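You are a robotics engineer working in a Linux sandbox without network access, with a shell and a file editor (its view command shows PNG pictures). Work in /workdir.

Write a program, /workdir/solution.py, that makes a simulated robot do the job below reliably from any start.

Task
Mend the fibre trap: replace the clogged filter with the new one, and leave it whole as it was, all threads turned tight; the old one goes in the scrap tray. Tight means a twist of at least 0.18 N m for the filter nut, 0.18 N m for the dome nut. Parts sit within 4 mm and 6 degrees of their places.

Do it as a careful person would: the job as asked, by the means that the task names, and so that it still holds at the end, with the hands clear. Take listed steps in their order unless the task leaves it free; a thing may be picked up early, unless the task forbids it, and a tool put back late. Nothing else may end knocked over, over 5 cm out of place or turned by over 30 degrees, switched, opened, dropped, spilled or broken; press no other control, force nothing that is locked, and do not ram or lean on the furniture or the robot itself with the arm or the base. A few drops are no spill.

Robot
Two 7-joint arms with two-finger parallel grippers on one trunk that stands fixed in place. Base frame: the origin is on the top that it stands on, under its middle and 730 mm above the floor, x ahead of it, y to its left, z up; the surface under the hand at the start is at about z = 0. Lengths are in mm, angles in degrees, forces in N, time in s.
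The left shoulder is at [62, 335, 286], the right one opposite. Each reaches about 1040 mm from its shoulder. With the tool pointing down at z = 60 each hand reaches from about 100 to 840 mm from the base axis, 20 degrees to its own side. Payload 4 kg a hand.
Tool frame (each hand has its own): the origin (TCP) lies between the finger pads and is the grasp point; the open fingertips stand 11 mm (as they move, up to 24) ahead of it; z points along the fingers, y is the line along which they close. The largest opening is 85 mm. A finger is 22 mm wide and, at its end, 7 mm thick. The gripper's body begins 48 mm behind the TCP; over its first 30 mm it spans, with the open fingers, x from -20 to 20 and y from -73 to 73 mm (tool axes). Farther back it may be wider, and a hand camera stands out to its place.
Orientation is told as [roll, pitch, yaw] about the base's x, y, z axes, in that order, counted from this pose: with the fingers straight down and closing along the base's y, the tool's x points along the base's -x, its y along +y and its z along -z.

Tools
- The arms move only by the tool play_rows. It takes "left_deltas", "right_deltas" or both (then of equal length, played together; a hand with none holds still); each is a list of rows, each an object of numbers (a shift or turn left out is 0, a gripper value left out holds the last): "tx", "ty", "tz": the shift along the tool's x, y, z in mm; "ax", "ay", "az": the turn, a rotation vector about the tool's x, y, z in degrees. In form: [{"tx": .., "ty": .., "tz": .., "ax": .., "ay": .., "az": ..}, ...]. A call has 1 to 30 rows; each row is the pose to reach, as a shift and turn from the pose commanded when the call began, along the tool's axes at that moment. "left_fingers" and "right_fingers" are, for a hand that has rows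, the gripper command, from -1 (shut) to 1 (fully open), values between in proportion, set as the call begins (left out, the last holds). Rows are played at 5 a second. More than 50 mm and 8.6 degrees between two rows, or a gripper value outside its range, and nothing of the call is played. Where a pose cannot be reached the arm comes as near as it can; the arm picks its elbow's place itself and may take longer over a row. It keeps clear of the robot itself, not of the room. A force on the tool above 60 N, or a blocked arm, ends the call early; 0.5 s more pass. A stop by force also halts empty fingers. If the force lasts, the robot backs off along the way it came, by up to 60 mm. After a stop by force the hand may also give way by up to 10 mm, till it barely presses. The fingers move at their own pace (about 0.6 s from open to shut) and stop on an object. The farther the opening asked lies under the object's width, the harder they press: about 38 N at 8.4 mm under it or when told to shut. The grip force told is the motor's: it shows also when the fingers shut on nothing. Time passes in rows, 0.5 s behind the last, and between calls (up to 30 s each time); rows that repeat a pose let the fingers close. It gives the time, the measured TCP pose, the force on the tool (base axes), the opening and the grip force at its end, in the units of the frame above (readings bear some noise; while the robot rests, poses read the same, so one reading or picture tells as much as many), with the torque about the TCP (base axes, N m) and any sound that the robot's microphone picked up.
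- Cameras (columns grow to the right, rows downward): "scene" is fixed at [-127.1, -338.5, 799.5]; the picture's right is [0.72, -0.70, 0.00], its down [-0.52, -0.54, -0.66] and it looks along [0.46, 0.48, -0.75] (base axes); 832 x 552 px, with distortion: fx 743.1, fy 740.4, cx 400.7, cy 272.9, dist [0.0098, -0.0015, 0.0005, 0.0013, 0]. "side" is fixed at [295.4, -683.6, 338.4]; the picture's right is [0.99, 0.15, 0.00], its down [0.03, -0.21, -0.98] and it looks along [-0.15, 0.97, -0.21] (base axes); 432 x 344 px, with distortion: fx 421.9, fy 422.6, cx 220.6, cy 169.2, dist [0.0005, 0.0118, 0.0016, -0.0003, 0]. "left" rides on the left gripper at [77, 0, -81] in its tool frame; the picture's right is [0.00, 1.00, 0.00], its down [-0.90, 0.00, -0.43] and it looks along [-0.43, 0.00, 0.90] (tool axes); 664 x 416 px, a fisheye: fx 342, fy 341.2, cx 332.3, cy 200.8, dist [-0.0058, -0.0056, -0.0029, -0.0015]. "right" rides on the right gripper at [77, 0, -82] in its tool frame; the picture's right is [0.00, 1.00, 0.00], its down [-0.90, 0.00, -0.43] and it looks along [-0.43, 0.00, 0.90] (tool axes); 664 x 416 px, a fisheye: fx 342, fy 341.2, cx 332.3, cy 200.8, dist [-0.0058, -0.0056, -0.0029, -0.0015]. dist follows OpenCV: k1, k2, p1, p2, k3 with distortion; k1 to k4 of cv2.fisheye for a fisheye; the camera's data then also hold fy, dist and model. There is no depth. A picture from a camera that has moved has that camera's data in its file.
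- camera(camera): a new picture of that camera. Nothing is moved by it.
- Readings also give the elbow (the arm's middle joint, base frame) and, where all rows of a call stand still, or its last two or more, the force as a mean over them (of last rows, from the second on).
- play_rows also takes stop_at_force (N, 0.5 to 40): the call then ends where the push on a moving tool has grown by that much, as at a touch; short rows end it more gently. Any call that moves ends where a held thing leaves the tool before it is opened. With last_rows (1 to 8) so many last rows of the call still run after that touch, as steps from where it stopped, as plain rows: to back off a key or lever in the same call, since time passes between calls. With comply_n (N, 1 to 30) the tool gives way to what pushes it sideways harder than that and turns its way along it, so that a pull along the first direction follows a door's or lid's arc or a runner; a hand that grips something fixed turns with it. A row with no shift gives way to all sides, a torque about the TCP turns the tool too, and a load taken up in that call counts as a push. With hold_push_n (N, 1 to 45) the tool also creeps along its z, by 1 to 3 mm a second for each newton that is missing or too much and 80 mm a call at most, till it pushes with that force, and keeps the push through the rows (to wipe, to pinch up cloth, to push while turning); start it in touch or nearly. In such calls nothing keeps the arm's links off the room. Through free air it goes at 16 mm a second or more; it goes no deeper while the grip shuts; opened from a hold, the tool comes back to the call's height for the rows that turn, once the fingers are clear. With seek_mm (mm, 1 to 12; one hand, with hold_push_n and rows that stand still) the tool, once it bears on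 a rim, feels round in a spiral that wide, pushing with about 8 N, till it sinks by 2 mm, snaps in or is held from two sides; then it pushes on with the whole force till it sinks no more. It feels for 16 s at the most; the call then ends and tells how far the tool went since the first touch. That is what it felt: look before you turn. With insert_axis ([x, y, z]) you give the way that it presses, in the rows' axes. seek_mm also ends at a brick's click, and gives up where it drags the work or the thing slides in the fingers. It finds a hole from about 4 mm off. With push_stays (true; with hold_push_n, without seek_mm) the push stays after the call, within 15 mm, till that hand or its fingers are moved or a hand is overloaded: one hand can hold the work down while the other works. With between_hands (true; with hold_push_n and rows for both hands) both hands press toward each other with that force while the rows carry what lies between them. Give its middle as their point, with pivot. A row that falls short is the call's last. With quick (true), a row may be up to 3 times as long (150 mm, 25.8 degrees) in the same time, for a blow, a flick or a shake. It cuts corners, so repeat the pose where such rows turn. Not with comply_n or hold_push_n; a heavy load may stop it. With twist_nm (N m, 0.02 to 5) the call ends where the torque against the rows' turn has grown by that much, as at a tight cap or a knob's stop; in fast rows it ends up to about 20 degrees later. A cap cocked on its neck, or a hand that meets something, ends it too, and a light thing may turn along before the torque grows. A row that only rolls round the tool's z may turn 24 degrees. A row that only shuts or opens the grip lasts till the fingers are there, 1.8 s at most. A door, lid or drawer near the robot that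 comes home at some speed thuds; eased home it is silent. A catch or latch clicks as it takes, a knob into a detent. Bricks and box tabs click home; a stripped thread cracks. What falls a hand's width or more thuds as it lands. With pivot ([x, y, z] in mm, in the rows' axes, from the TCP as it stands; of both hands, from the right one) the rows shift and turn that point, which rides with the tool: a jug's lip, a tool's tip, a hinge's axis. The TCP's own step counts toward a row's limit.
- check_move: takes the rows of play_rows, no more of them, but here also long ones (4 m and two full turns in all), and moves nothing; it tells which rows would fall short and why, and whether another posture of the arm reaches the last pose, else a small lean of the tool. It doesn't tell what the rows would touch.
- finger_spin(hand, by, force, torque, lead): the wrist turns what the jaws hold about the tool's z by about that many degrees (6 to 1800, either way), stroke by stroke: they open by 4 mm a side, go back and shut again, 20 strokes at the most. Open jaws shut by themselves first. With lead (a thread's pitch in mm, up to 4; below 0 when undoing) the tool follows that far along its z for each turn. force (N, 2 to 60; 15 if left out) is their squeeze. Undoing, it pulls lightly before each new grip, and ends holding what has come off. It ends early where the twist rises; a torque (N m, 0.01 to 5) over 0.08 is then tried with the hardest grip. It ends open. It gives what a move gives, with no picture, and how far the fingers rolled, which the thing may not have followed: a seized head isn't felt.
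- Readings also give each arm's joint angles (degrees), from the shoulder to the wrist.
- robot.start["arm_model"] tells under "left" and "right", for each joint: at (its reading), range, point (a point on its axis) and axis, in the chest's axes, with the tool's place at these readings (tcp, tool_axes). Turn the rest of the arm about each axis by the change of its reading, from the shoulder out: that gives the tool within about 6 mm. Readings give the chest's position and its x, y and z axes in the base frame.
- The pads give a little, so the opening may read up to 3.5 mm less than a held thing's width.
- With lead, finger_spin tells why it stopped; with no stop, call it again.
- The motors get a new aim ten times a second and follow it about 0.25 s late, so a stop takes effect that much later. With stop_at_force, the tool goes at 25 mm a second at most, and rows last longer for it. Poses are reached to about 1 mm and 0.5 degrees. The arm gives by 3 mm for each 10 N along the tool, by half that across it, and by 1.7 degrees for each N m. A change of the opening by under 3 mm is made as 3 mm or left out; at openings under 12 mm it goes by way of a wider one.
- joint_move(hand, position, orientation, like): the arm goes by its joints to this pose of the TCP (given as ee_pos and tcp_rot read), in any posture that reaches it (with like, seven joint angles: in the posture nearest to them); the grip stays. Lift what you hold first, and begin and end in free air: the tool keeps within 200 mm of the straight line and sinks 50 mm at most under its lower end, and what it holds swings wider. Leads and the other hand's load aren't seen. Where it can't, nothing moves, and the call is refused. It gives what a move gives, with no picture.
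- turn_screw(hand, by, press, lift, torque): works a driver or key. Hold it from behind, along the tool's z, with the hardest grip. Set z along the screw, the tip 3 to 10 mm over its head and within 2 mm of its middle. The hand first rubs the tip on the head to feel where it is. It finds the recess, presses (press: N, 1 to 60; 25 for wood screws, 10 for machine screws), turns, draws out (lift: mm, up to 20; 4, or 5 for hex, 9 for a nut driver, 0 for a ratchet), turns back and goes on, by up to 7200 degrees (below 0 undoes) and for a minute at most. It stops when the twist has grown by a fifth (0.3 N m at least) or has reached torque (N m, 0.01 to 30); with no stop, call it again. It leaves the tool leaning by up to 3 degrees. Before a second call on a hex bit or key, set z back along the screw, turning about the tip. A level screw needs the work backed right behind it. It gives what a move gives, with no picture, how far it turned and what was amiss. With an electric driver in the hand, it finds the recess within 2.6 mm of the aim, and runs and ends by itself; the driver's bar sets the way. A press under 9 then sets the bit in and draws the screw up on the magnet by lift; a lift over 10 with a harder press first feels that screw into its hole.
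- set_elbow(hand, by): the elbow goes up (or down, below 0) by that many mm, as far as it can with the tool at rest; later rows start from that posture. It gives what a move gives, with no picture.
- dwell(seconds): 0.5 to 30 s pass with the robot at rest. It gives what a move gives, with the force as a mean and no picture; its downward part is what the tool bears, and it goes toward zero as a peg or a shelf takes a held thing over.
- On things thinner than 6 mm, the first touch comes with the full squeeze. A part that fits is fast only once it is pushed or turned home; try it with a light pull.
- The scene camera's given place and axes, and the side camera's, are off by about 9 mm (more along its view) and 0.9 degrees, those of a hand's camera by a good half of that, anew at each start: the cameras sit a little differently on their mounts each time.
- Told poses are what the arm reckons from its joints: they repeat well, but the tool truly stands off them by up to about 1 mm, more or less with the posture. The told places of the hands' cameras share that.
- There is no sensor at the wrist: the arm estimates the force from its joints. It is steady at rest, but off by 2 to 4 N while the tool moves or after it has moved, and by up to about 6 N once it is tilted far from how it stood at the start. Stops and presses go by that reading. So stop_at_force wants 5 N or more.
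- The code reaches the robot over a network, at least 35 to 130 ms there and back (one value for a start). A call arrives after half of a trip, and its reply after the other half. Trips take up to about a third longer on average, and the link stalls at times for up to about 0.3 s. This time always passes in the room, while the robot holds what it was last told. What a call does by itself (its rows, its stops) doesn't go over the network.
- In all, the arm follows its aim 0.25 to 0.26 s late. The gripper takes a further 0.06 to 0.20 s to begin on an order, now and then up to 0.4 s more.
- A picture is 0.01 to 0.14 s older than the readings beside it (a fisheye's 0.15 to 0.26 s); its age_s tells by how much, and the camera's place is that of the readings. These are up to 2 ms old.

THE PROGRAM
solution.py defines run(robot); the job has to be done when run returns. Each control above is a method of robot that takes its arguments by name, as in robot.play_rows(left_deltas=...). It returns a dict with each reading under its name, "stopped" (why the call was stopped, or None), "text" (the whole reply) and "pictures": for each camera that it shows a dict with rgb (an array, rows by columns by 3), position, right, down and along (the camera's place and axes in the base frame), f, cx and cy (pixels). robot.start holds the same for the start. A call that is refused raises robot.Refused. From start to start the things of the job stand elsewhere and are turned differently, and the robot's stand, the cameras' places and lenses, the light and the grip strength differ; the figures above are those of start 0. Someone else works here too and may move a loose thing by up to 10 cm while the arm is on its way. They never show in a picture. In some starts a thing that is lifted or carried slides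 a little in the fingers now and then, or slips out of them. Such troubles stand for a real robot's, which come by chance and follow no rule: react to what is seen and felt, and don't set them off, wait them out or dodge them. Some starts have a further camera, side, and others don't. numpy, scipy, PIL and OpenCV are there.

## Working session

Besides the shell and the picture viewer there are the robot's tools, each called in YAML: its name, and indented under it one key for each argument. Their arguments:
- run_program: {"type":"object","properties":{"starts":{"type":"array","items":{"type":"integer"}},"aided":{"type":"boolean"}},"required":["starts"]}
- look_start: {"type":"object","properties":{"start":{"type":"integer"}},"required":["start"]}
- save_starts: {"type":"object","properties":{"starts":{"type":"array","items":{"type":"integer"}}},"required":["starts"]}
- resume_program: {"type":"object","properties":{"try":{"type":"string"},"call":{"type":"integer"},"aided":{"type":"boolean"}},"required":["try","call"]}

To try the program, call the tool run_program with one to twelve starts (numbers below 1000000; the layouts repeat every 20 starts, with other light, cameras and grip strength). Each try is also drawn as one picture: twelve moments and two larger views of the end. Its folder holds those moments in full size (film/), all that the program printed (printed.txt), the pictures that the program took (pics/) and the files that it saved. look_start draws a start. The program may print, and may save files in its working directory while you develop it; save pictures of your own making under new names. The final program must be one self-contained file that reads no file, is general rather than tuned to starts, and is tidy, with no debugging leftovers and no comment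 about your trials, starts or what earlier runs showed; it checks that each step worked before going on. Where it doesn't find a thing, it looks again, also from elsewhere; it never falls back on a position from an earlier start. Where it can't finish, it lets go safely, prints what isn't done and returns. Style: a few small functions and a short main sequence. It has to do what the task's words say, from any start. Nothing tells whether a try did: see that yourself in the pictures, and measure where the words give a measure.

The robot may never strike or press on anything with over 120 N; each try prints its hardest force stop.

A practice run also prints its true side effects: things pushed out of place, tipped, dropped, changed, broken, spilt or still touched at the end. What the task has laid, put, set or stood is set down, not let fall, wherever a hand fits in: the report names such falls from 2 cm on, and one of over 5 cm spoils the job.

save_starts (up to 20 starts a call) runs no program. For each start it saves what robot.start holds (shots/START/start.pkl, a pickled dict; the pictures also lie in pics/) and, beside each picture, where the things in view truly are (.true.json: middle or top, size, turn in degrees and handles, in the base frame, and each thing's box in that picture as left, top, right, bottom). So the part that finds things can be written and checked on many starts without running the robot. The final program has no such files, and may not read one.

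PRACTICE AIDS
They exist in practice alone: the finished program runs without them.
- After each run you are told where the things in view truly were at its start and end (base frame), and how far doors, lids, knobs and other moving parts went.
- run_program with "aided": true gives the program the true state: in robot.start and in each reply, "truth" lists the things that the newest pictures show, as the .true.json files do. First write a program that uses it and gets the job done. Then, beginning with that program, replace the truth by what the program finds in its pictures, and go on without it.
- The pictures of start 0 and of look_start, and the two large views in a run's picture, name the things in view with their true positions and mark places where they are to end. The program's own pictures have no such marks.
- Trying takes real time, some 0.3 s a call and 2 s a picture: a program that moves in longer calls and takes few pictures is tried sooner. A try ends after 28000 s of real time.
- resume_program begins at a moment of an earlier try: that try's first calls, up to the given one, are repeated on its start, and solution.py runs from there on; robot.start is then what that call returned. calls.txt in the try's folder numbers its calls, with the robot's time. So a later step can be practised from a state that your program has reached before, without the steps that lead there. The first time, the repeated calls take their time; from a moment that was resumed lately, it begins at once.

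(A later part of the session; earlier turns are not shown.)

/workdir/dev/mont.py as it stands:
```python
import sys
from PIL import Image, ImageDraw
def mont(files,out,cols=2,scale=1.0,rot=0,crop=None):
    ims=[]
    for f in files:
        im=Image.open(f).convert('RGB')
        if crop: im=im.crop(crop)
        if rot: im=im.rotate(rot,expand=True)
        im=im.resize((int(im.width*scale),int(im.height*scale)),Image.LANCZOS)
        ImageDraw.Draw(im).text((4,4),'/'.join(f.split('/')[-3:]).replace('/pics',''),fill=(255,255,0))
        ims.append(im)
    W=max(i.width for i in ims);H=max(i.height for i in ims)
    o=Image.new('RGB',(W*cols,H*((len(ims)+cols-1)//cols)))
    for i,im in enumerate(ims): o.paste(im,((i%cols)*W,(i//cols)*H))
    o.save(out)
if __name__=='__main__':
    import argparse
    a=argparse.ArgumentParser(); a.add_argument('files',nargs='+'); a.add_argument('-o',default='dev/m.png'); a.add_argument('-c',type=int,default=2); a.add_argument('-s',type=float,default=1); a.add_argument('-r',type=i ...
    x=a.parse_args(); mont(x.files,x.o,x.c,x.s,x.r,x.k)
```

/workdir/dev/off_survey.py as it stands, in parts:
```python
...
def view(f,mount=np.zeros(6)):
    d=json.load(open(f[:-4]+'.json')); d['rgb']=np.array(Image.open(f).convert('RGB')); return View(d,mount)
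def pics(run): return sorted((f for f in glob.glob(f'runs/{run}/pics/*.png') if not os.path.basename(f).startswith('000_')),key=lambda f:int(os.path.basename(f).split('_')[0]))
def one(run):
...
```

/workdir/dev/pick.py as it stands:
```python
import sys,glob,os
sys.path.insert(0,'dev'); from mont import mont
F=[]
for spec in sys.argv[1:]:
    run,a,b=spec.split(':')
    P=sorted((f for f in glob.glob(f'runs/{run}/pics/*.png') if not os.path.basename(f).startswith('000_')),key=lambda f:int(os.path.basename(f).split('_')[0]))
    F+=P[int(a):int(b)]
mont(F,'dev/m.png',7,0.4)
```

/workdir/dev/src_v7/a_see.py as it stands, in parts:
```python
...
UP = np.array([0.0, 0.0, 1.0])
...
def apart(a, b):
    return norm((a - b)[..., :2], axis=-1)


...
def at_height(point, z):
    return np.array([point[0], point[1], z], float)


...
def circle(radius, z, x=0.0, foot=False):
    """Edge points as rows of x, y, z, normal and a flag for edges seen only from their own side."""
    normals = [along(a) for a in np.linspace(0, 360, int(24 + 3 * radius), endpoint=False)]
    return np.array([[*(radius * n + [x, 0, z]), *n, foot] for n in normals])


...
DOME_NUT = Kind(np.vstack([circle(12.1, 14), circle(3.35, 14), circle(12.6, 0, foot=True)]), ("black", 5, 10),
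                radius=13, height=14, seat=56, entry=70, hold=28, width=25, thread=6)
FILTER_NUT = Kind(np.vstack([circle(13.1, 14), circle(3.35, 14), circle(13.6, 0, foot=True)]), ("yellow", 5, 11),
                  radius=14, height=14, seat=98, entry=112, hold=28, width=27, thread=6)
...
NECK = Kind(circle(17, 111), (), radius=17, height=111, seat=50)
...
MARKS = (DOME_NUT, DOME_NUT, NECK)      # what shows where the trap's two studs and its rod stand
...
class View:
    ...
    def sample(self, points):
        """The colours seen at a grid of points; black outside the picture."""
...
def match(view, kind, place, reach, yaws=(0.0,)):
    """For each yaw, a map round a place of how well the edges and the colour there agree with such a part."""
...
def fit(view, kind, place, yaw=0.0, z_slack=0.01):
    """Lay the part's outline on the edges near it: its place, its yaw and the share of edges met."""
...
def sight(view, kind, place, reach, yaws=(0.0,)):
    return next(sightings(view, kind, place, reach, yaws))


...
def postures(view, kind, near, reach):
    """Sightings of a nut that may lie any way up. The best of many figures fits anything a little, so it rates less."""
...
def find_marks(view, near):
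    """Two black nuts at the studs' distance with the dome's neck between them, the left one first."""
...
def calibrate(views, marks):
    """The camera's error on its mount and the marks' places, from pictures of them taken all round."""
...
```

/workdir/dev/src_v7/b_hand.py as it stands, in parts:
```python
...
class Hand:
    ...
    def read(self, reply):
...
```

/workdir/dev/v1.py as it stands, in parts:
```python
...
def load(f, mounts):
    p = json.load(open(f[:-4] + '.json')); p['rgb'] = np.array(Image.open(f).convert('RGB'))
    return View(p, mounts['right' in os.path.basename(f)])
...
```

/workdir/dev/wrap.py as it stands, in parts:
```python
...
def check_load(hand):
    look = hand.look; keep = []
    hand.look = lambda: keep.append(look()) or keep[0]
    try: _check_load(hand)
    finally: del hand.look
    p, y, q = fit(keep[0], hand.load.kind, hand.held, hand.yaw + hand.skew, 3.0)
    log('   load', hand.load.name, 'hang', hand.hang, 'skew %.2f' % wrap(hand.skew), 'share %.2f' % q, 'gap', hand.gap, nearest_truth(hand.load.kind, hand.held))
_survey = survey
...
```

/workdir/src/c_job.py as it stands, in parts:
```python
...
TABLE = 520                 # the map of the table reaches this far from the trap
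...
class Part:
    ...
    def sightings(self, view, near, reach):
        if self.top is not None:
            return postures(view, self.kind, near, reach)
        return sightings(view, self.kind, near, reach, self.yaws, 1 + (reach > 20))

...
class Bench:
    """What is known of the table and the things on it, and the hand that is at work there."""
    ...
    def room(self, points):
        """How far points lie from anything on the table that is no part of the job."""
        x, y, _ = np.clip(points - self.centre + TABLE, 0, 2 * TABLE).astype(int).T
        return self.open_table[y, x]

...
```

View /workdir/dev/m.png

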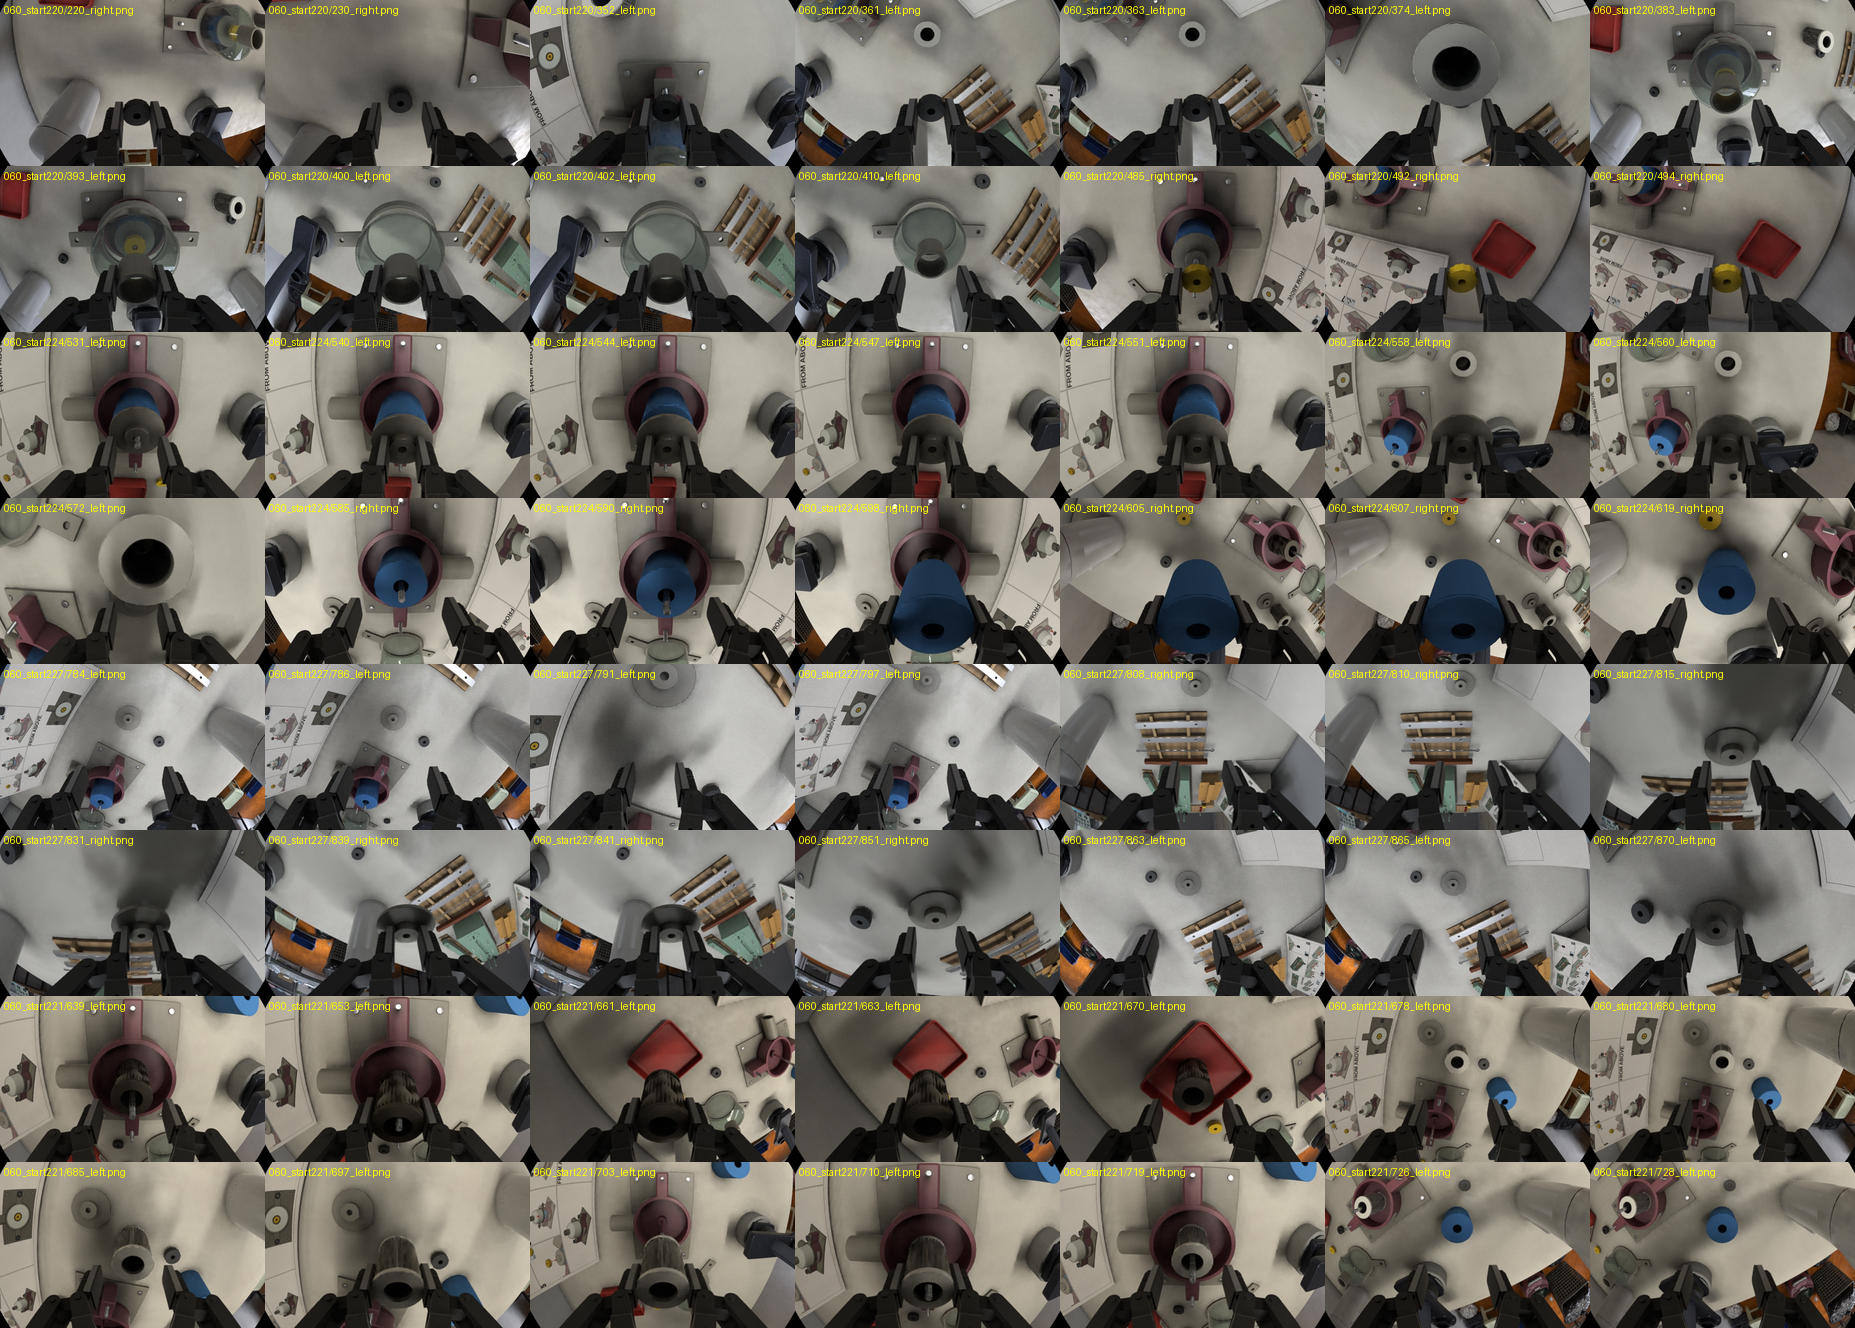

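```bash
cd /workdir && python3 dev/pick.py 061_start236:0:21; cat > dev/t236.py <<'E'
exec(open('dev/off_survey.py').read().split("if __name__")[0])
np.set_printoptions(precision=2,suppress=True)
run='061_start236'; P=pics(run); print([os.path.basename(p) for p in P[:22]])
for k in range(2):
    m=find_marks(view(P[k]),np.array([260.,0,0])); print(k,m)
    if m is not None: break
views=[view(f) for f in P[k+1:k+9]]
for v in views:
    print([ (lambda s:((s.place-m[j])[:2].round(1).tolist(),round(s.quality,2)))(sight(v,MARKS[j],m[j],18)) for j in range(3)])
E
python3 dev/t236.py
```

```text
['010_left.png', '013_left.png', '017_left.png', '020_left.png', '024_left.png', '027_left.png', '031_left.png', '034_left.png', '038_left.png', '049_left.png', '052_left.png', '056_left.png', '059_left.png', '063_left.png', '066_left.png', '070_left.png', '073_left.png', '077_left.png', '087_left.png', '091_left.png', '094_left.png', '098_left.png']
0 [[ 338.09 -118.67   56.  ]
 [ 505.2  -124.51   56.  ]
 [ 431.33 -124.8    50.  ]]
[([9.0, 1.1], 0.09), ([2.6, 1.3], 0.35), ([18.2, -0.5], 0.14)]
[([-4.1, 8.3], 0.6), ([10.1, -14.8], 0.31), ([11.2, 0.1], 0.12)]
[([-4.8, 7.2], 0.67), ([17.7, -6.1], 0.02), ([11.3, -9.2], 0.15)]
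[([-3.2, 19.4], 0.34), ([9.5, 14.1], 0.26), ([-6.0, 18.2], 0.08)]
[([-15.1, 10.4], 0.47), ([5.2, -15.6], 0.02), ([4.2, 4.0], 0.46)]
[([-3.0, 14.5], 0.56), ([13.6, -0.0], 0.08), ([-8.1, -15.9], 0.33)]
[([-15.9, 3.7], 0.48), ([14.8, -12.0], 0.3), ([-0.6, -8.2], 0.36)]
[([-11.2, 11.3], 0.36), ([-2.9, -1.3], 0.32), ([-9.5, 0.4], 0.37)]
```

View /workdir/dev/m.png

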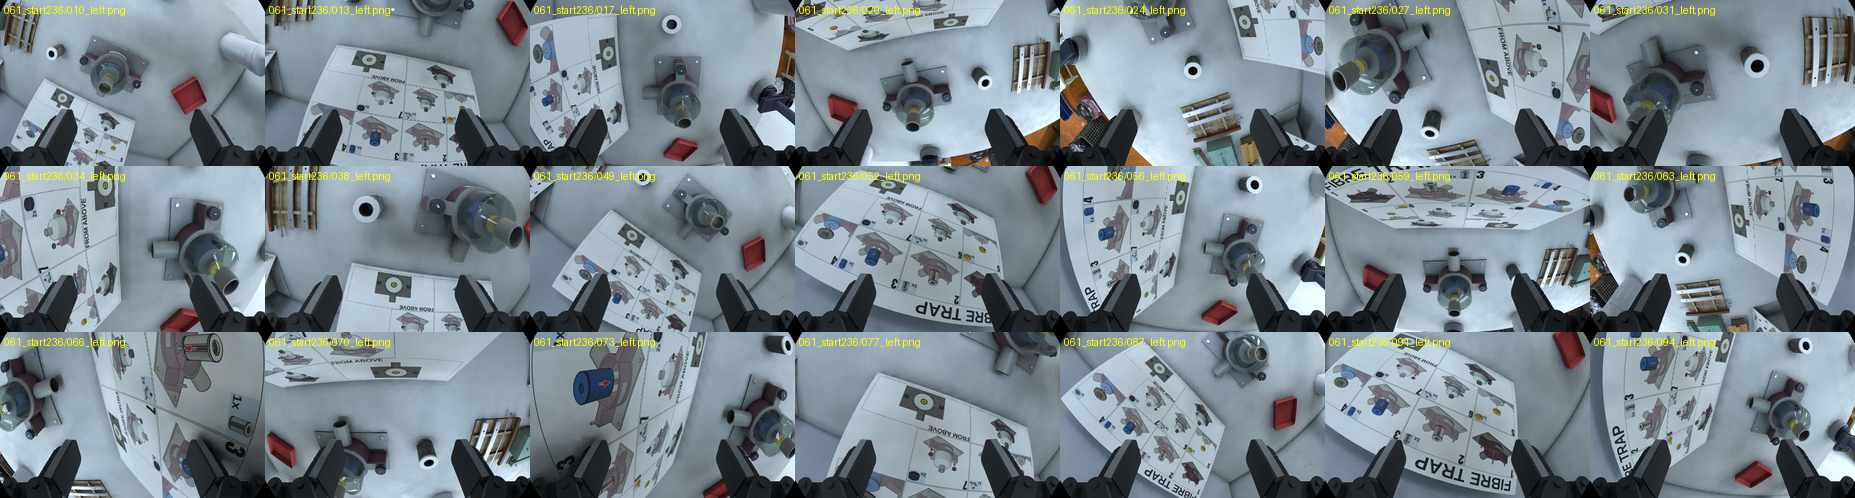

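```bash
cd /workdir && cat > dev/t236.py <<'E'
exec(open('dev/off_survey.py').read().split("if __name__")[0])
np.set_printoptions(precision=2,suppress=True)
run='061_start236'; P=pics(run)
for k in (0,9,18):
    v=view(P[k]); print(P[k], v.eye)
    for s in sightings(v, DOME_NUT, np.array([260.,0,56]), 300, count=8): print('  ',s.place,'%.2f'%s.quality)
    for kind,p in zip(MARKS,([337,68,56.],[337,-108,56.],[337,-20,50.])):
        s=sight(v,kind,np.array(p),18); print('  true',s.place,'%.2f'%s.quality, 'edges', match(v,replace(kind,paint=()),s.place,1).max().round(2), 'share %.2f'%fit(v,kind,s.place)[2], v.sample(s.place+np.array([[[7,0,14.],[0,7,14],[-7,0,14],[0,-7,14]]]))[0].round(2).tolist())
E
python3 dev/t236.py; python3 dev/mont.py runs/061_start236/pics/010_left.png -c 1 -s 2.4
```

```text
runs/061_start236/pics/010_left.png [160.9 -35.5 461.2]
   [ 338.09 -118.67   56.  ] 0.66
   [336.82  69.16  56.  ] 0.63
   [ 360.92 -235.86   56.  ] 0.57
   [399.07 -28.2   56.  ] 0.38
   [ 505.2  -124.51   56.  ] 0.35
   [ 529.29 -129.34   56.  ] 0.31
   [518.27  22.47  56.  ] 0.36
   [339.97 -68.11  56.  ] 0.32
  true [336.82  69.16  56.  ] 0.63 edges 0.61 share 0.66 [[0.25, 0.27000001072883606, 0.30000001192092896], [0.2800000011920929, 0.30000001192092896, 0.3199999928474426], [0.27000001072883606, 0.30000001192092896, 0.33000001311302185], [0.25, 0.27000001072883606, 0.3100000023841858]]
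  true [ 338.09 -118.67   56.  ] 0.66 edges 0.73 share 0.58 [[0.3100000023841858, 0.33000001311302185, 0.3700000047683716], [0.30000001192092896, 0.3199999928474426, 0.36000001430511475], [0.3199999928474426, 0.33000001311302185, 0.3799999952316284], [0.3100000023841858, 0.33000001311302185, 0.3700000047683716]]
  true [337.99 -24.41  50.  ] 0.78 edges 0.82 share 0.73 [[0.6399999856948853, 0.6000000238418579, 0.3799999952316284], [0.44999998807907104, 0.4699999988079071, 0.4699999988079071], [0.47999998927116394, 0.5099999904632568, 0.5099999904632568], [0.4699999988079071, 0.49000000953674316, 0.47999998927116394]]
runs/061_start236/pics/049_left.png [ 340.  -170.8  461.3]
   [ 351.88 -229.96   56.  ] 0.72
   [326.71  74.4   56.  ] 0.72
   [ 325.81 -112.13   56.  ] 0.63
   [387.73 -55.    56.  ] 0.35
   [312.45  38.2   56.  ] 0.35
   [ 530.72 -128.08   56.  ] 0.35
   [ 506.7  -131.32   56.  ] 0.34
   [520.34  19.73  56.  ] 0.37
  true [326.71  74.4   56.  ] 0.72 edges 0.69 share 0.76 [[0.25, 0.27000001072883606, 0.28999999165534973], [0.23999999463558197, 0.25999999046325684, 0.2800000011920929], [0.25, 0.27000001072883606, 0.30000001192092896], [0.25, 0.25999999046325684, 0.30000001192092896]]
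  true [ 325.81 -112.13   56.  ] 0.63 edges 0.64 share 0.61 [[0.4000000059604645, 0.41999998688697815, 0.4699999988079071], [0.4099999964237213, 0.4399999976158142, 0.49000000953674316], [0.41999998688697815, 0.44999998807907104, 0.5099999904632568], [0.4300000071525574, 0.46000000834465027, 0.5099999904632568]]
  true [327.66 -15.61  50.  ] 0.86 edges 0.92 share 0.79 [[0.3799999952316284, 0.4000000059604645, 0.36000001430511475], [0.46000000834465027, 0.46000000834465027, 0.3700000047683716], [0.800000011920929, 0.7900000214576721, 0.75], [0.4300000071525574, 0.46000000834465027, 0.46000000834465027]]
runs/061_start236/pics/087_left.png [ 440.6 -124.6  461.4]
   [321.62  70.63  56.  ] 0.68
   [274.02   7.35  56.  ] 0.43
   [307.98  -8.33  56.  ] 0.36
   [545.07  20.51  56.  ] 0.38
   [350.38 -90.79  56.  ] 0.33
   [360.31 -41.13  56.  ] 0.30
   [385.93 -12.8   56.  ] 0.28
   [345.05 -58.08  56.  ] 0.28
  true [321.62  70.63  56.  ] 0.68 edges 0.73 share 0.63 [[0.30000001192092896, 0.3199999928474426, 0.3499999940395355], [0.28999999165534973, 0.3100000023841858, 0.3400000035762787], [0.2800000011920929, 0.3100000023841858, 0.3400000035762787], [0.30000001192092896, 0.3199999928474426, 0.36000001430511475]]
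  true [346.33 -92.74  56.  ] 0.25 edges 0.17 share 0.40 [[0.27000001072883606, 0.30000001192092896, 0.33000001311302185], [0.27000001072883606, 0.20999999344348907, 0.23000000417232513], [0.4399999976158142, 0.4399999976158142, 0.46000000834465027], [0.28999999165534973, 0.23000000417232513, 0.23999999463558197]]
  true [321.16 -22.39  50.  ] 0.86 edges 0.93 share 0.84 [[0.4000000059604645, 0.44999998807907104, 0.44999998807907104], [0.44999998807907104, 0.4399999976158142, 0.30000001192092896], [0.550000011920929, 0.5299999713897705, 0.33000001311302185], [0.4399999976158142, 0.47999998927116394, 0.47999998927116394]]
```

View /workdir/dev/m.png

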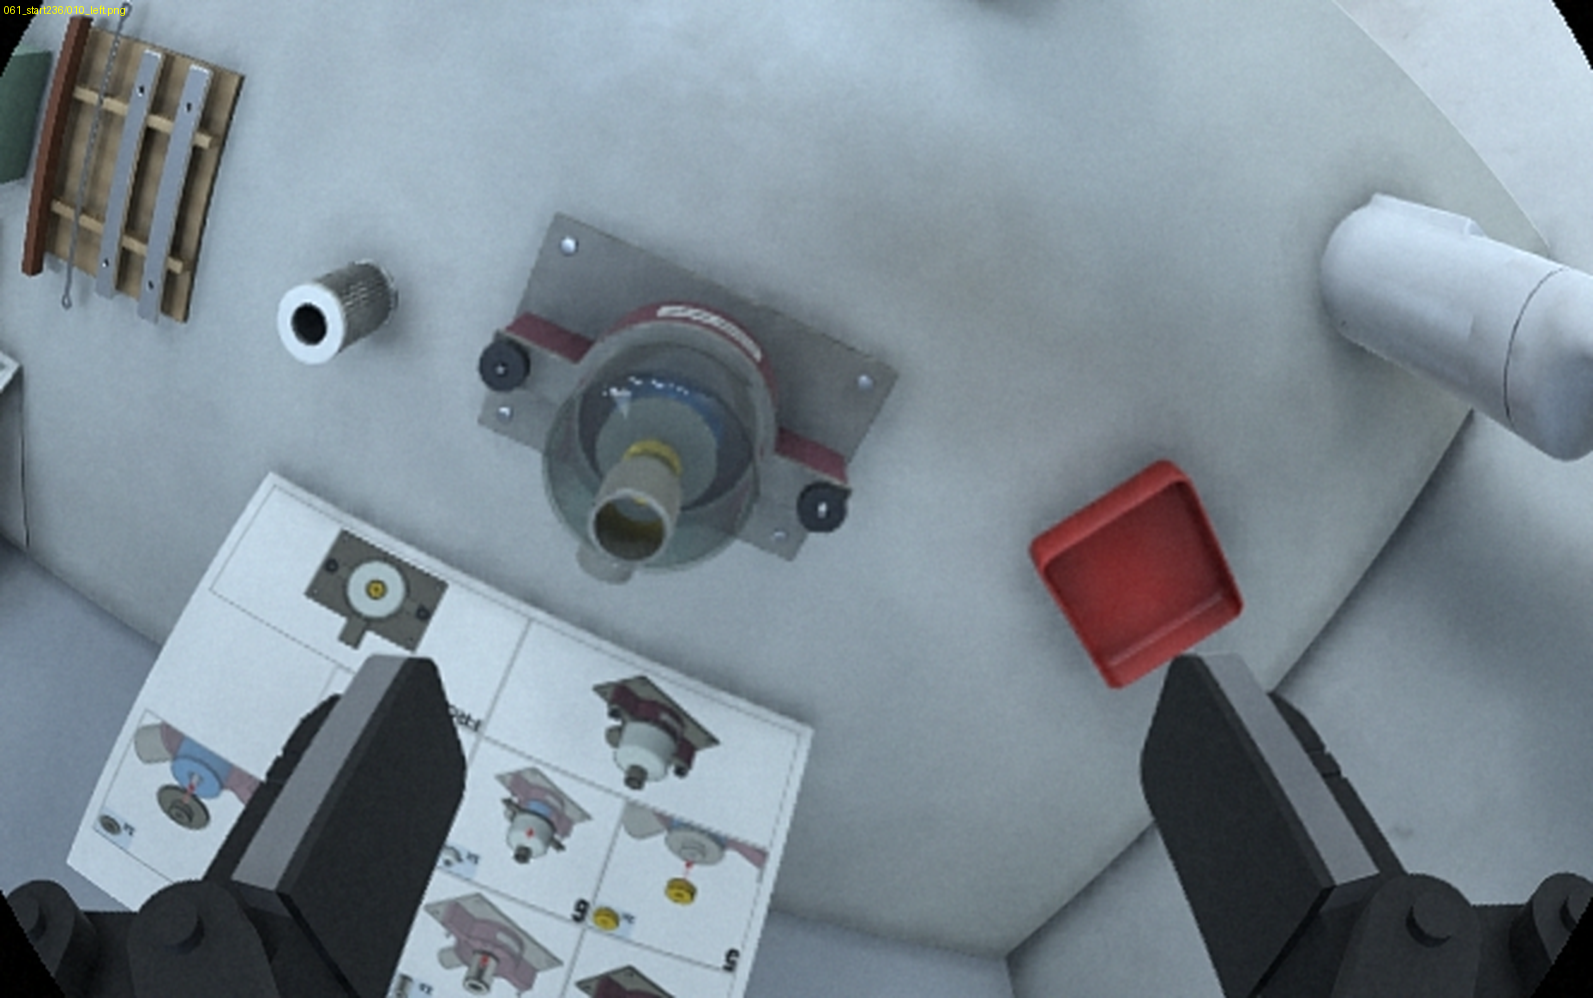

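```bash
cd /workdir && cat > dev/t_marks.py <<'E'
exec(open('dev/off_survey.py').read().split("if __name__")[0])
np.set_printoptions(precision=2,suppress=True,linewidth=200)
def do(run):
    v=view(pics(run)[0]); out=[]
    for a,b in combinations(sightings(v,DOME_NUT,np.array([260.,0,56]),300,count=8),2):
        d=apart(a.place,b.place)-176
        if abs(d)<25:
            neck=sight(v,NECK,at_height((a.place+b.place)/2,NECK.seat),10)
            out.append((round(min(a.quality,b.quality,neck.quality),2),round(float(d),1),round(float(apart(neck.place,(a.place+b.place)/2)),1),neck.place[:2].round().tolist()))
    return run,sorted(out,reverse=True)
runs=[os.path.basename(r) for r in sorted(glob.glob('runs/04[58]_start*')+glob.glob('runs/05[0568]_start*')+glob.glob('runs/06[01]_start*'))]
with Pool(4) as p: R=p.map(do,runs)
b=np.array([r[1][0][:3] for r in R]); s=np.array([r[1][1][0] if len(r[1])>1 else 0 for r in R])
print(len(R),'best q',np.sort(b[:,0])[:8],'d',np.sort(b[:,1])[[0,1,2,3,-4,-3,-2,-1]],b[:,1].std(),'neck off',np.sort(b[:,2])[-5:],'second',np.sort(s)[-10:])
# calibration of the left camera in 236 from the pictures at hand
P=pics('061_start236'); marks=find_marks(view(P[0]),np.array([260.,0,0]))
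marks=np.array([[337,69,56.],[338,-118,56],[338,-24,50]])
for idx in ([0,2,3,5,6,7,8,9,11,12],):
    vs=[view(P[k]) for k in idx]
    try: print(calibrate(vs,marks))
    except Trouble as e: print(e, [ (v.eye-v.told_eye)@v.told_axes.T for v in vs[:1]])
E
python3 dev/t_marks.py; grep -c . runs/061_start231/calls.txt; python3 dev/pick.py 061_start231:-35:1000; python3 - <<'E'
import json
for n in ('010','049'):
    d=json.load(open(f'/workdir/runs/061_start236/pics/{n}_left.json')); print(d)
E
```

```text
92 best q [0.5  0.5  0.51 0.52 0.52 0.52 0.52 0.53] d [-4.9 -3.5 -3.4 -3.4  5.2  5.4  6.  11.8] 2.5624791944381067 neck off [ 5.4  5.8  6.7  8.6 10.1] second [0.38 0.38 0.38 0.39 0.39 0.4  0.5  0.5  0.5  0.53]
(array([-1.11,  2.12, 25.72, -0.23, -0.13, -0.12]), array([[ 336.43,   67.51,   56.  ],
       [ 336.7 , -108.48,   56.  ],
       [ 336.95,  -20.68,   50.  ]]))
1034
{'position': [160.9, -35.5, 461.2], 'right': [-0.4489, 0.8936, 0.0029], 'down': [0.8071, 0.4041, 0.4304], 'along': [0.3834, 0.1955, -0.9026], 'f': 342.0, 'cx': 332.3, 'cy': 200.8, 'fy': 341.2, 'dist': [-0.0058, -0.0056, -0.0029, -0.0015], 'model': 'fisheye', 'age_s': 0.203}
{'position': [340.0, -170.8, 461.3], 'right': [-0.5921, 0.8059, 0.0027], 'down': [0.728, 0.5335, 0.4306], 'along': [0.3455, 0.2569, -0.9025], 'f': 342.0, 'cx': 332.3, 'cy': 200.8, 'fy': 341.2, 'dist': [-0.0058, -0.0056, -0.0029, -0.0015], 'model': 'fisheye', 'age_s': 0.207}
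```

View /workdir/dev/m.png

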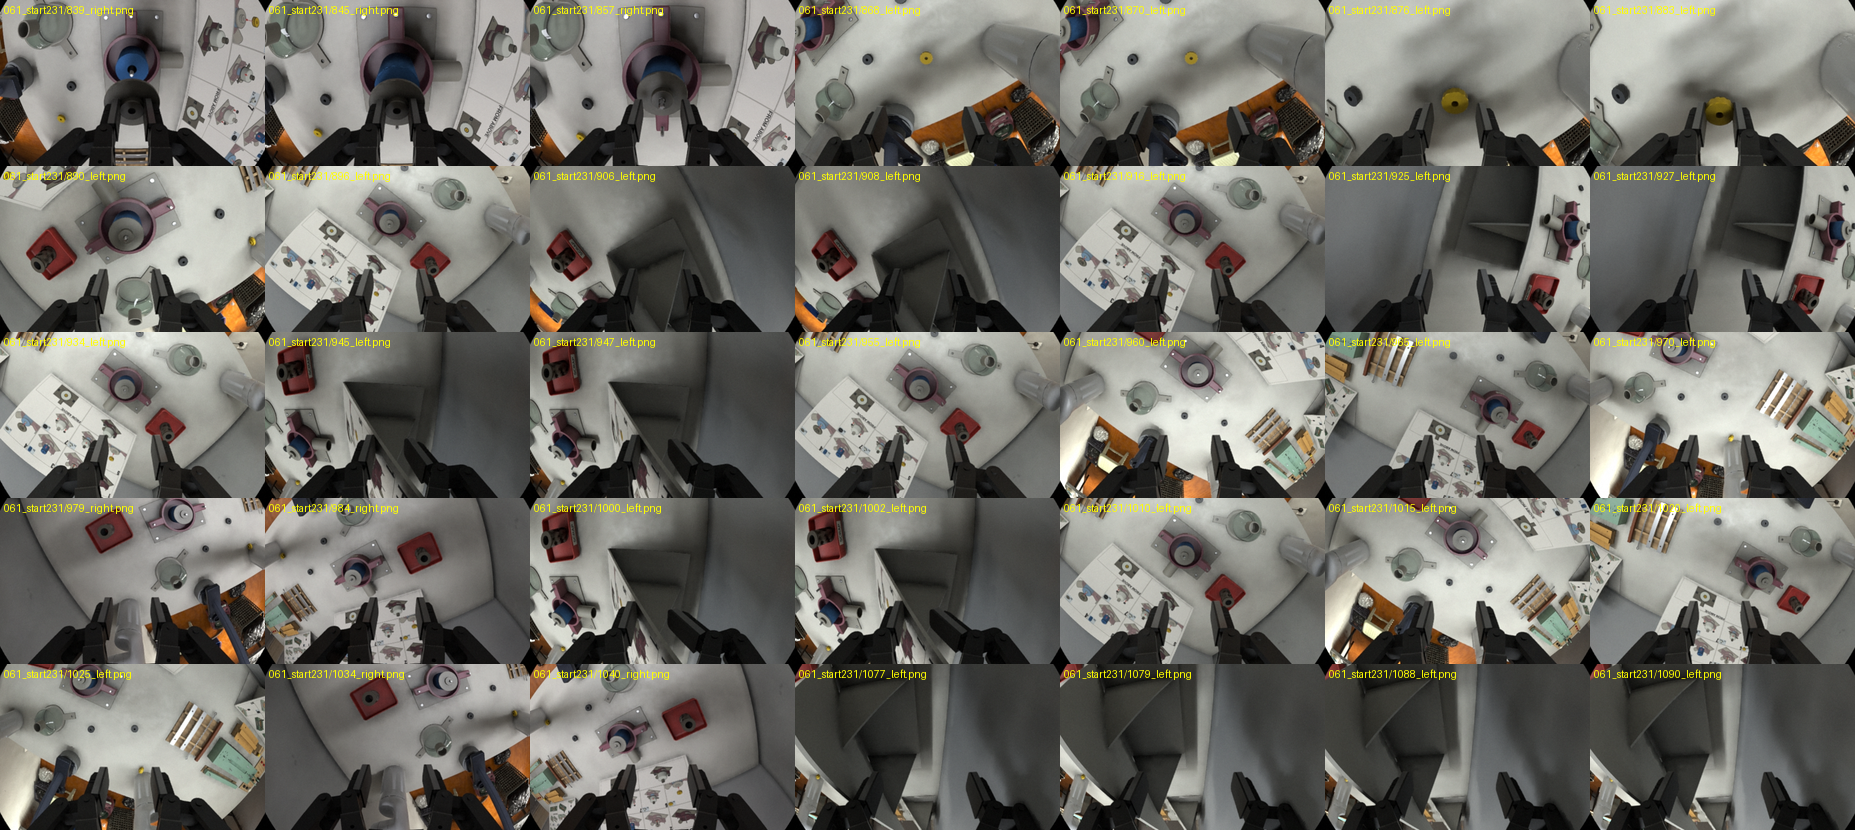

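View /workdir/runs/061_start231/film.png

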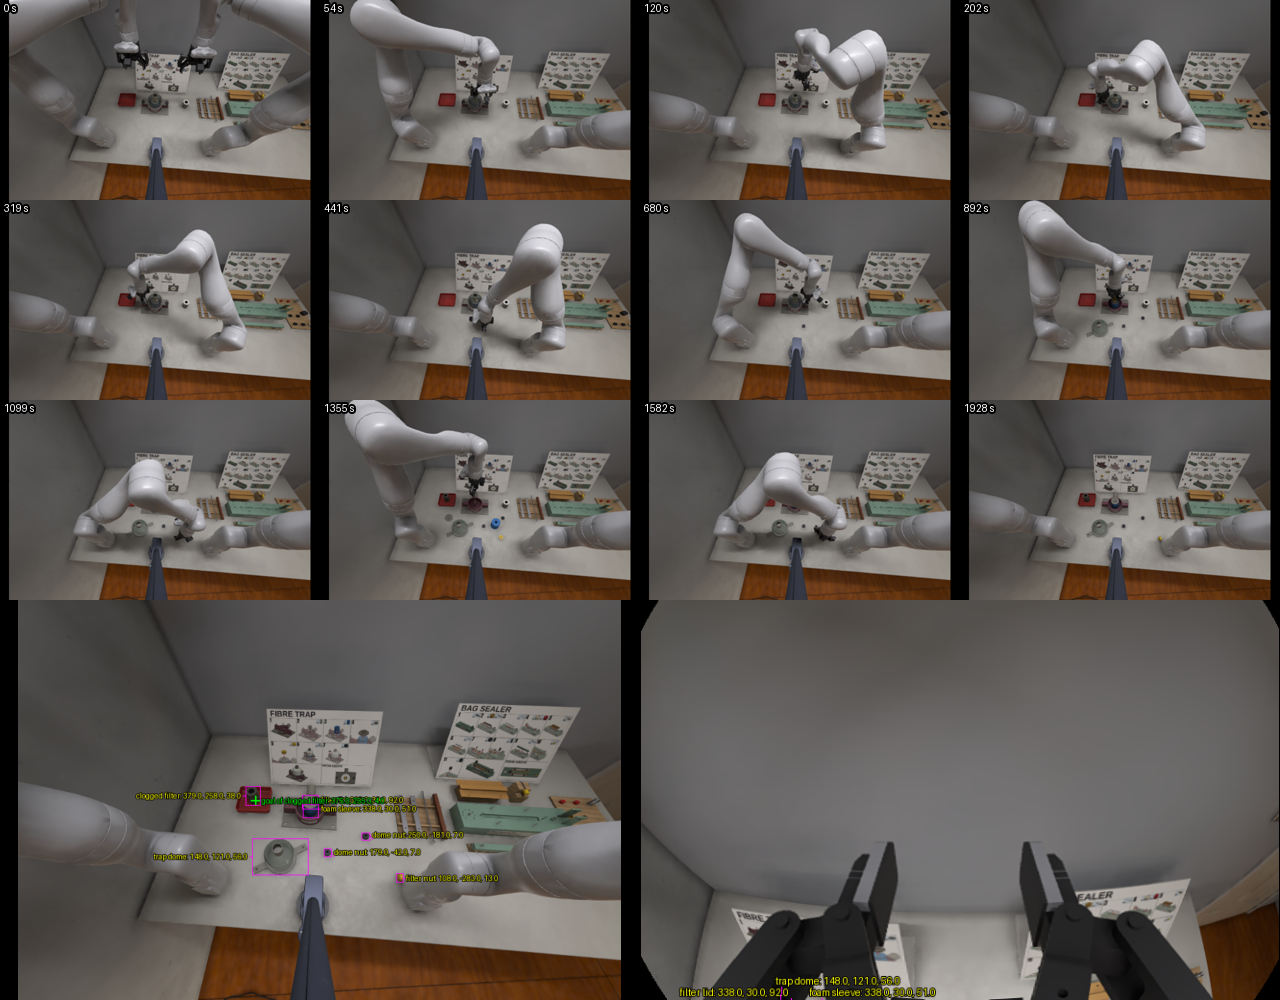

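```bash
cd /workdir && cat > dev/t231.py <<'E'
exec(open('dev/off_survey.py').read().split("if __name__")[0])
np.set_printoptions(precision=1,suppress=True,linewidth=200)
run='061_start231'
if not os.path.exists('dev/st231.pkl'): pickle.dump(one(run)[1],open('dev/st231.pkl','wb'))
st=pickle.load(open('dev/st231.pkl','rb')); b=Bench(R); b.centre=st['centre']; b.open_table=st['open']
true=np.array([108,-283,0.])
print('room at true',b.room(true))
def do(n):
    f=glob.glob(f'runs/{run}/pics/{n}_*.png')[0]; v=view(f,st['mounts']['right' in f]); o=[f'{n} eye {v.eye}']
    o.append('  rough '+str([(s.place[:2].round().tolist(),round(s.quality,2),int(b.room(s.place))) for s in sightings(v,FILTER_NUT,b.centre,400,count=4)]))
    o.append('  post '+str([(s.place[:2].round().tolist(),round(s.quality,2)) for s in postures(v,FILTER_NUT,b.centre,400)]))
    s=sight(v,FILTER_NUT,true,20); p=next(postures(v,FILTER_NUT,true,8))
    o.append('  true rough %s %.2f posture %s %.2f %s'%(s.place,s.quality,p.place,p.quality,p.top))
    return '\n'.join(o)
with Pool(4) as p: print('\n'.join(p.map(do,[890,898,960,965,970,979,984])))
im=np.clip(st['open']*2+60,0,255).astype(np.uint8); im[st['open']<=-12]=0; im=cv2.cvtColor(im,cv2.COLOR_GRAY2BGR)
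for p,c in ((true,(0,255,255)),(np.array([62,-335,0]),(0,0,255)),(np.array([62,335,0]),(0,0,255)),(0*UP,(0,0,255)),(b.centre,(0,255,0))):
    q=(p-b.centre+TABLE).astype(int); cv2.circle(im,(int(q[0]),int(q[1])),8,c,-1)
im=cv2.rotate(cv2.flip(im,0),cv2.ROTATE_90_COUNTERCLOCKWISE); im=cv2.resize(im,(700,700))
a=cv2.resize(cv2.imread(f'runs/{run}/pics/970_left.png')[200:375,270:445],(700,700),interpolation=cv2.INTER_CUBIC)
c=cv2.resize(cv2.imread(f'runs/{run}/pics/979_right.png')[60:235,489:664],(700,700),interpolation=cv2.INTER_CUBIC)
cv2.imwrite('dev/m.png',np.hstack([im,a,c]))
E
python3 dev/t231.py
```

```text
room at true 158.71008multiprocessing.pool.RemoteTraceback: 
"""
Traceback (most recent call last):
  File "/workdir/dev/t231.py", line 9, in do
    f=glob.glob(f'runs/{run}/pics/{n}_*.png')[0]; v=view(f,st['mounts']['right' in f]); o=[f'{n} eye {v.eye}']
      ~~~~~~~~~~~~~~~~~~~~~~~~~~~~~~~~~~~~~~~^^^
IndexError: list index out of range
"""

The above exception was the direct cause of the following exception:

Traceback (most recent call last):
  File "/workdir/dev/t231.py", line 15, in <module>
    with Pool(4) as p: print('\n'.join(p.map(do,[890,898,960,965,970,979,984])))
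                                       ~~~~~^^^^^^^^^^^^^^^^^^^^^^^^^^^^^^^^^^
IndexError: list index out of range
```

View /workdir/dev/m.png

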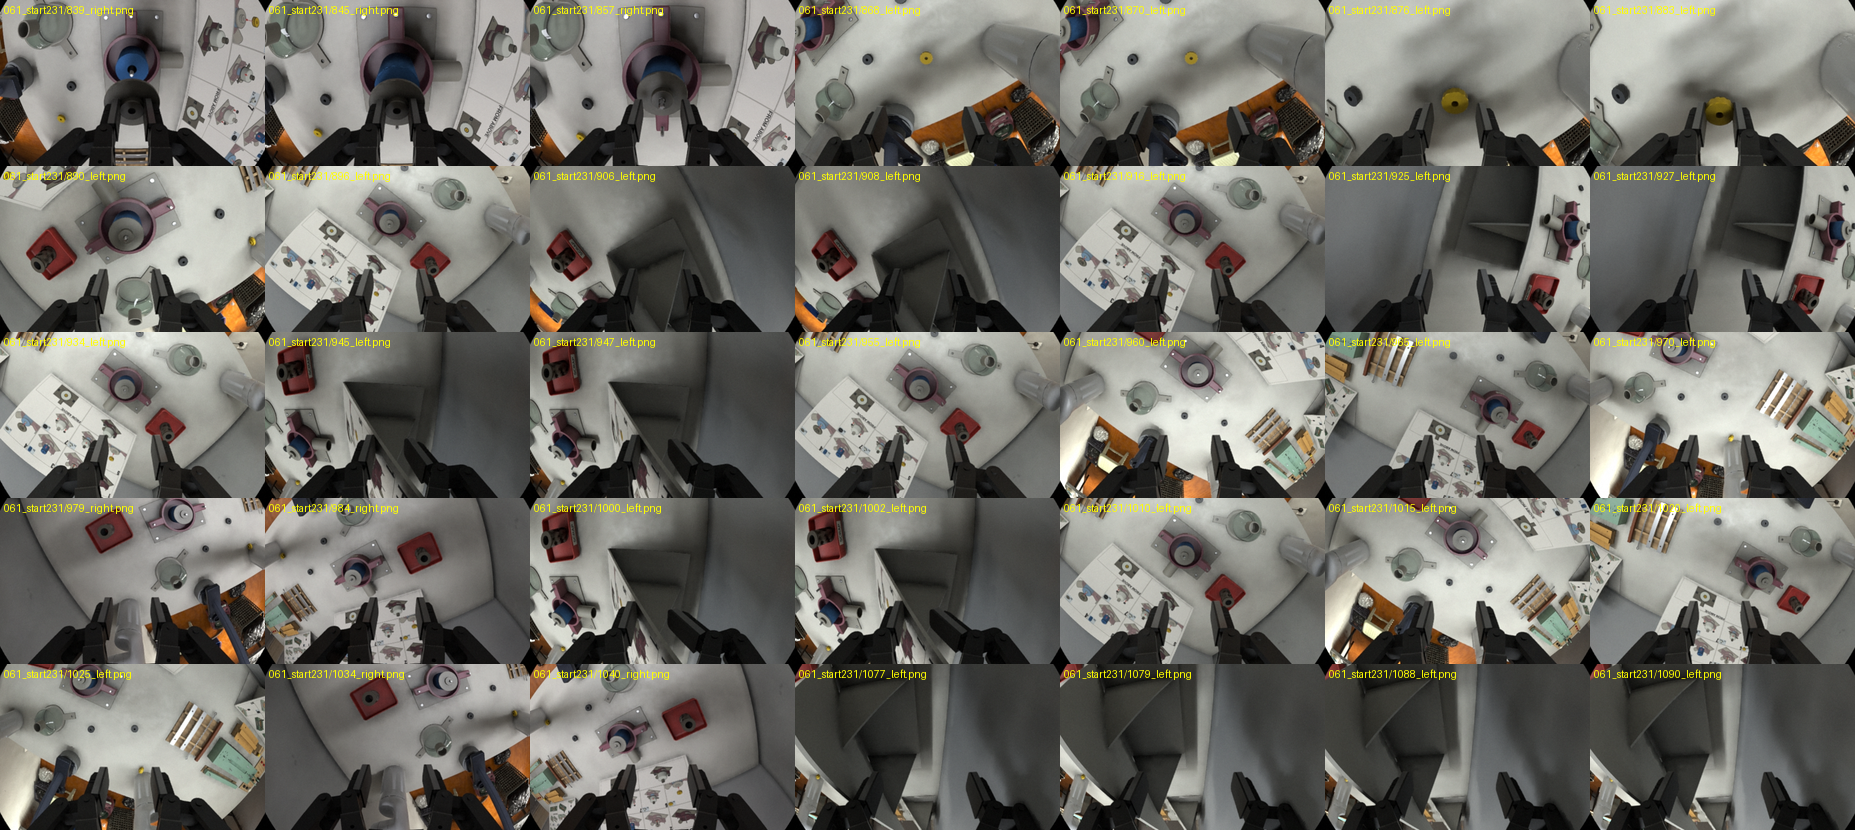

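```bash
cd /workdir && ls runs/061_start231/pics | grep -E "^(8[89]|9[0-9])[0-9]_.*png" | tr '\n' ' '; N=$(ls runs/061_start231/pics | grep -E "^89[1-9]_.*png" | head -1 | cut -d_ -f1); sed -i "s/\[890,898,/[890,$N,/" dev/t231.py; python3 dev/t231.py
```

```text
883_left.png 890_left.png 896_left.png 906_left.png 908_left.png 916_left.png 925_left.png 927_left.png 934_left.png 945_left.png 947_left.png 955_left.png 960_left.png 965_left.png 970_left.png 979_right.png 984_right.png room at true 158.71008
890 eye [399.8 -16.8 296.4]
  rough [([658.0, 247.0], 0.48, 48), ([106.0, -289.0], 0.42, 159), ([121.0, -274.0], 0.17, 147), ([315.0, -360.0], 0.16, -12)]
  post [([654.0, 241.0], 0.67), ([108.0, -284.0], 0.75)]
  true rough [ 105.  -288.8    0. ] 0.42 posture [ 108.2 -284.    -0. ] 0.75 [-0. -1.  0.]
896 eye [243.3 -18.4 462. ]
  rough [([655.0, 192.0], 0.39, 28), ([515.0, -112.0], 0.18, -12), ([645.0, 180.0], 0.1, 21), ([643.0, 206.0], 0.02, 18)]
  post [([657.0, 191.0], 0.64)]
  true rough [ 108. -303.    0.] 0.00 posture [ 108. -292.    0.] -0.10 [0. 0. 1.]
960 eye [371.3  78.4 461.6]
  rough [([516.0, -122.0], 0.13, -12), ([506.0, -106.0], 0.02, -12), ([-50.0, 117.0], 0.01, 21), ([-55.0, 76.0], 0.01, 17)]
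  post []
  true rough [ 106.4 -303.6   -0. ] -0.00 posture [ 104.3 -290.5   -0. ] 0.41 [ 0.9 -0.5  0. ]
965 eye [ 234.6 -174.9  462.2]
  rough [([526.0, -93.0], 0.17, -12), ([514.0, -108.0], 0.04, -12), ([613.0, 248.0], 0.03, 30), ([628.0, 244.0], 0.0, 28)]
  post []
  true rough [ 108. -303.    0.] 0.00 posture [ 108. -292.    0.] -0.10 [0. 0. 1.]
970 eye [ 379.5 -104.7  461.8]
  rough [([105.0, -288.0], 0.39, 160), ([-53.0, -40.0], 0.02, -2), ([133.0, -295.0], 0.0, 131), ([89.0, -270.0], 0.0, 156)]
  post [([109.0, -283.0], 0.72)]
  true rough [ 105.7 -284.7   -0. ] 0.38 posture [ 108.4 -282.5   -0. ] 0.72 [-0. -1.  0.]
979 eye [382.9 165.1 466.6]
  rough [([105.0, -290.0], 0.51, 160), ([102.0, -269.0], 0.13, 167), ([-45.0, 53.0], 0.01, 10), ([-53.0, 125.0], 0.01, 19)]
  post [([109.0, -281.0], 0.69)]
  true rough [ 105.  -290.2   -0. ] 0.51 posture [ 109.3 -281.3   -0. ] 0.70 [-0. -1.  0.]
984 eye [234.4 235.1 467.4]
  rough [([109.0, -278.0], 0.52, 158), ([694.0, 110.0], 0.41, -12), ([109.0, -299.0], 0.15, 154), ([402.0, 262.0], 0.13, 107)]
  post [([111.0, -281.0], 0.72), ([700.0, 109.0], 0.58)]
  true rough [ 109.3 -278.1   -0. ] 0.51 posture [ 110.8 -280.6   -0. ] 0.72 [-0. -1.  0.]
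```

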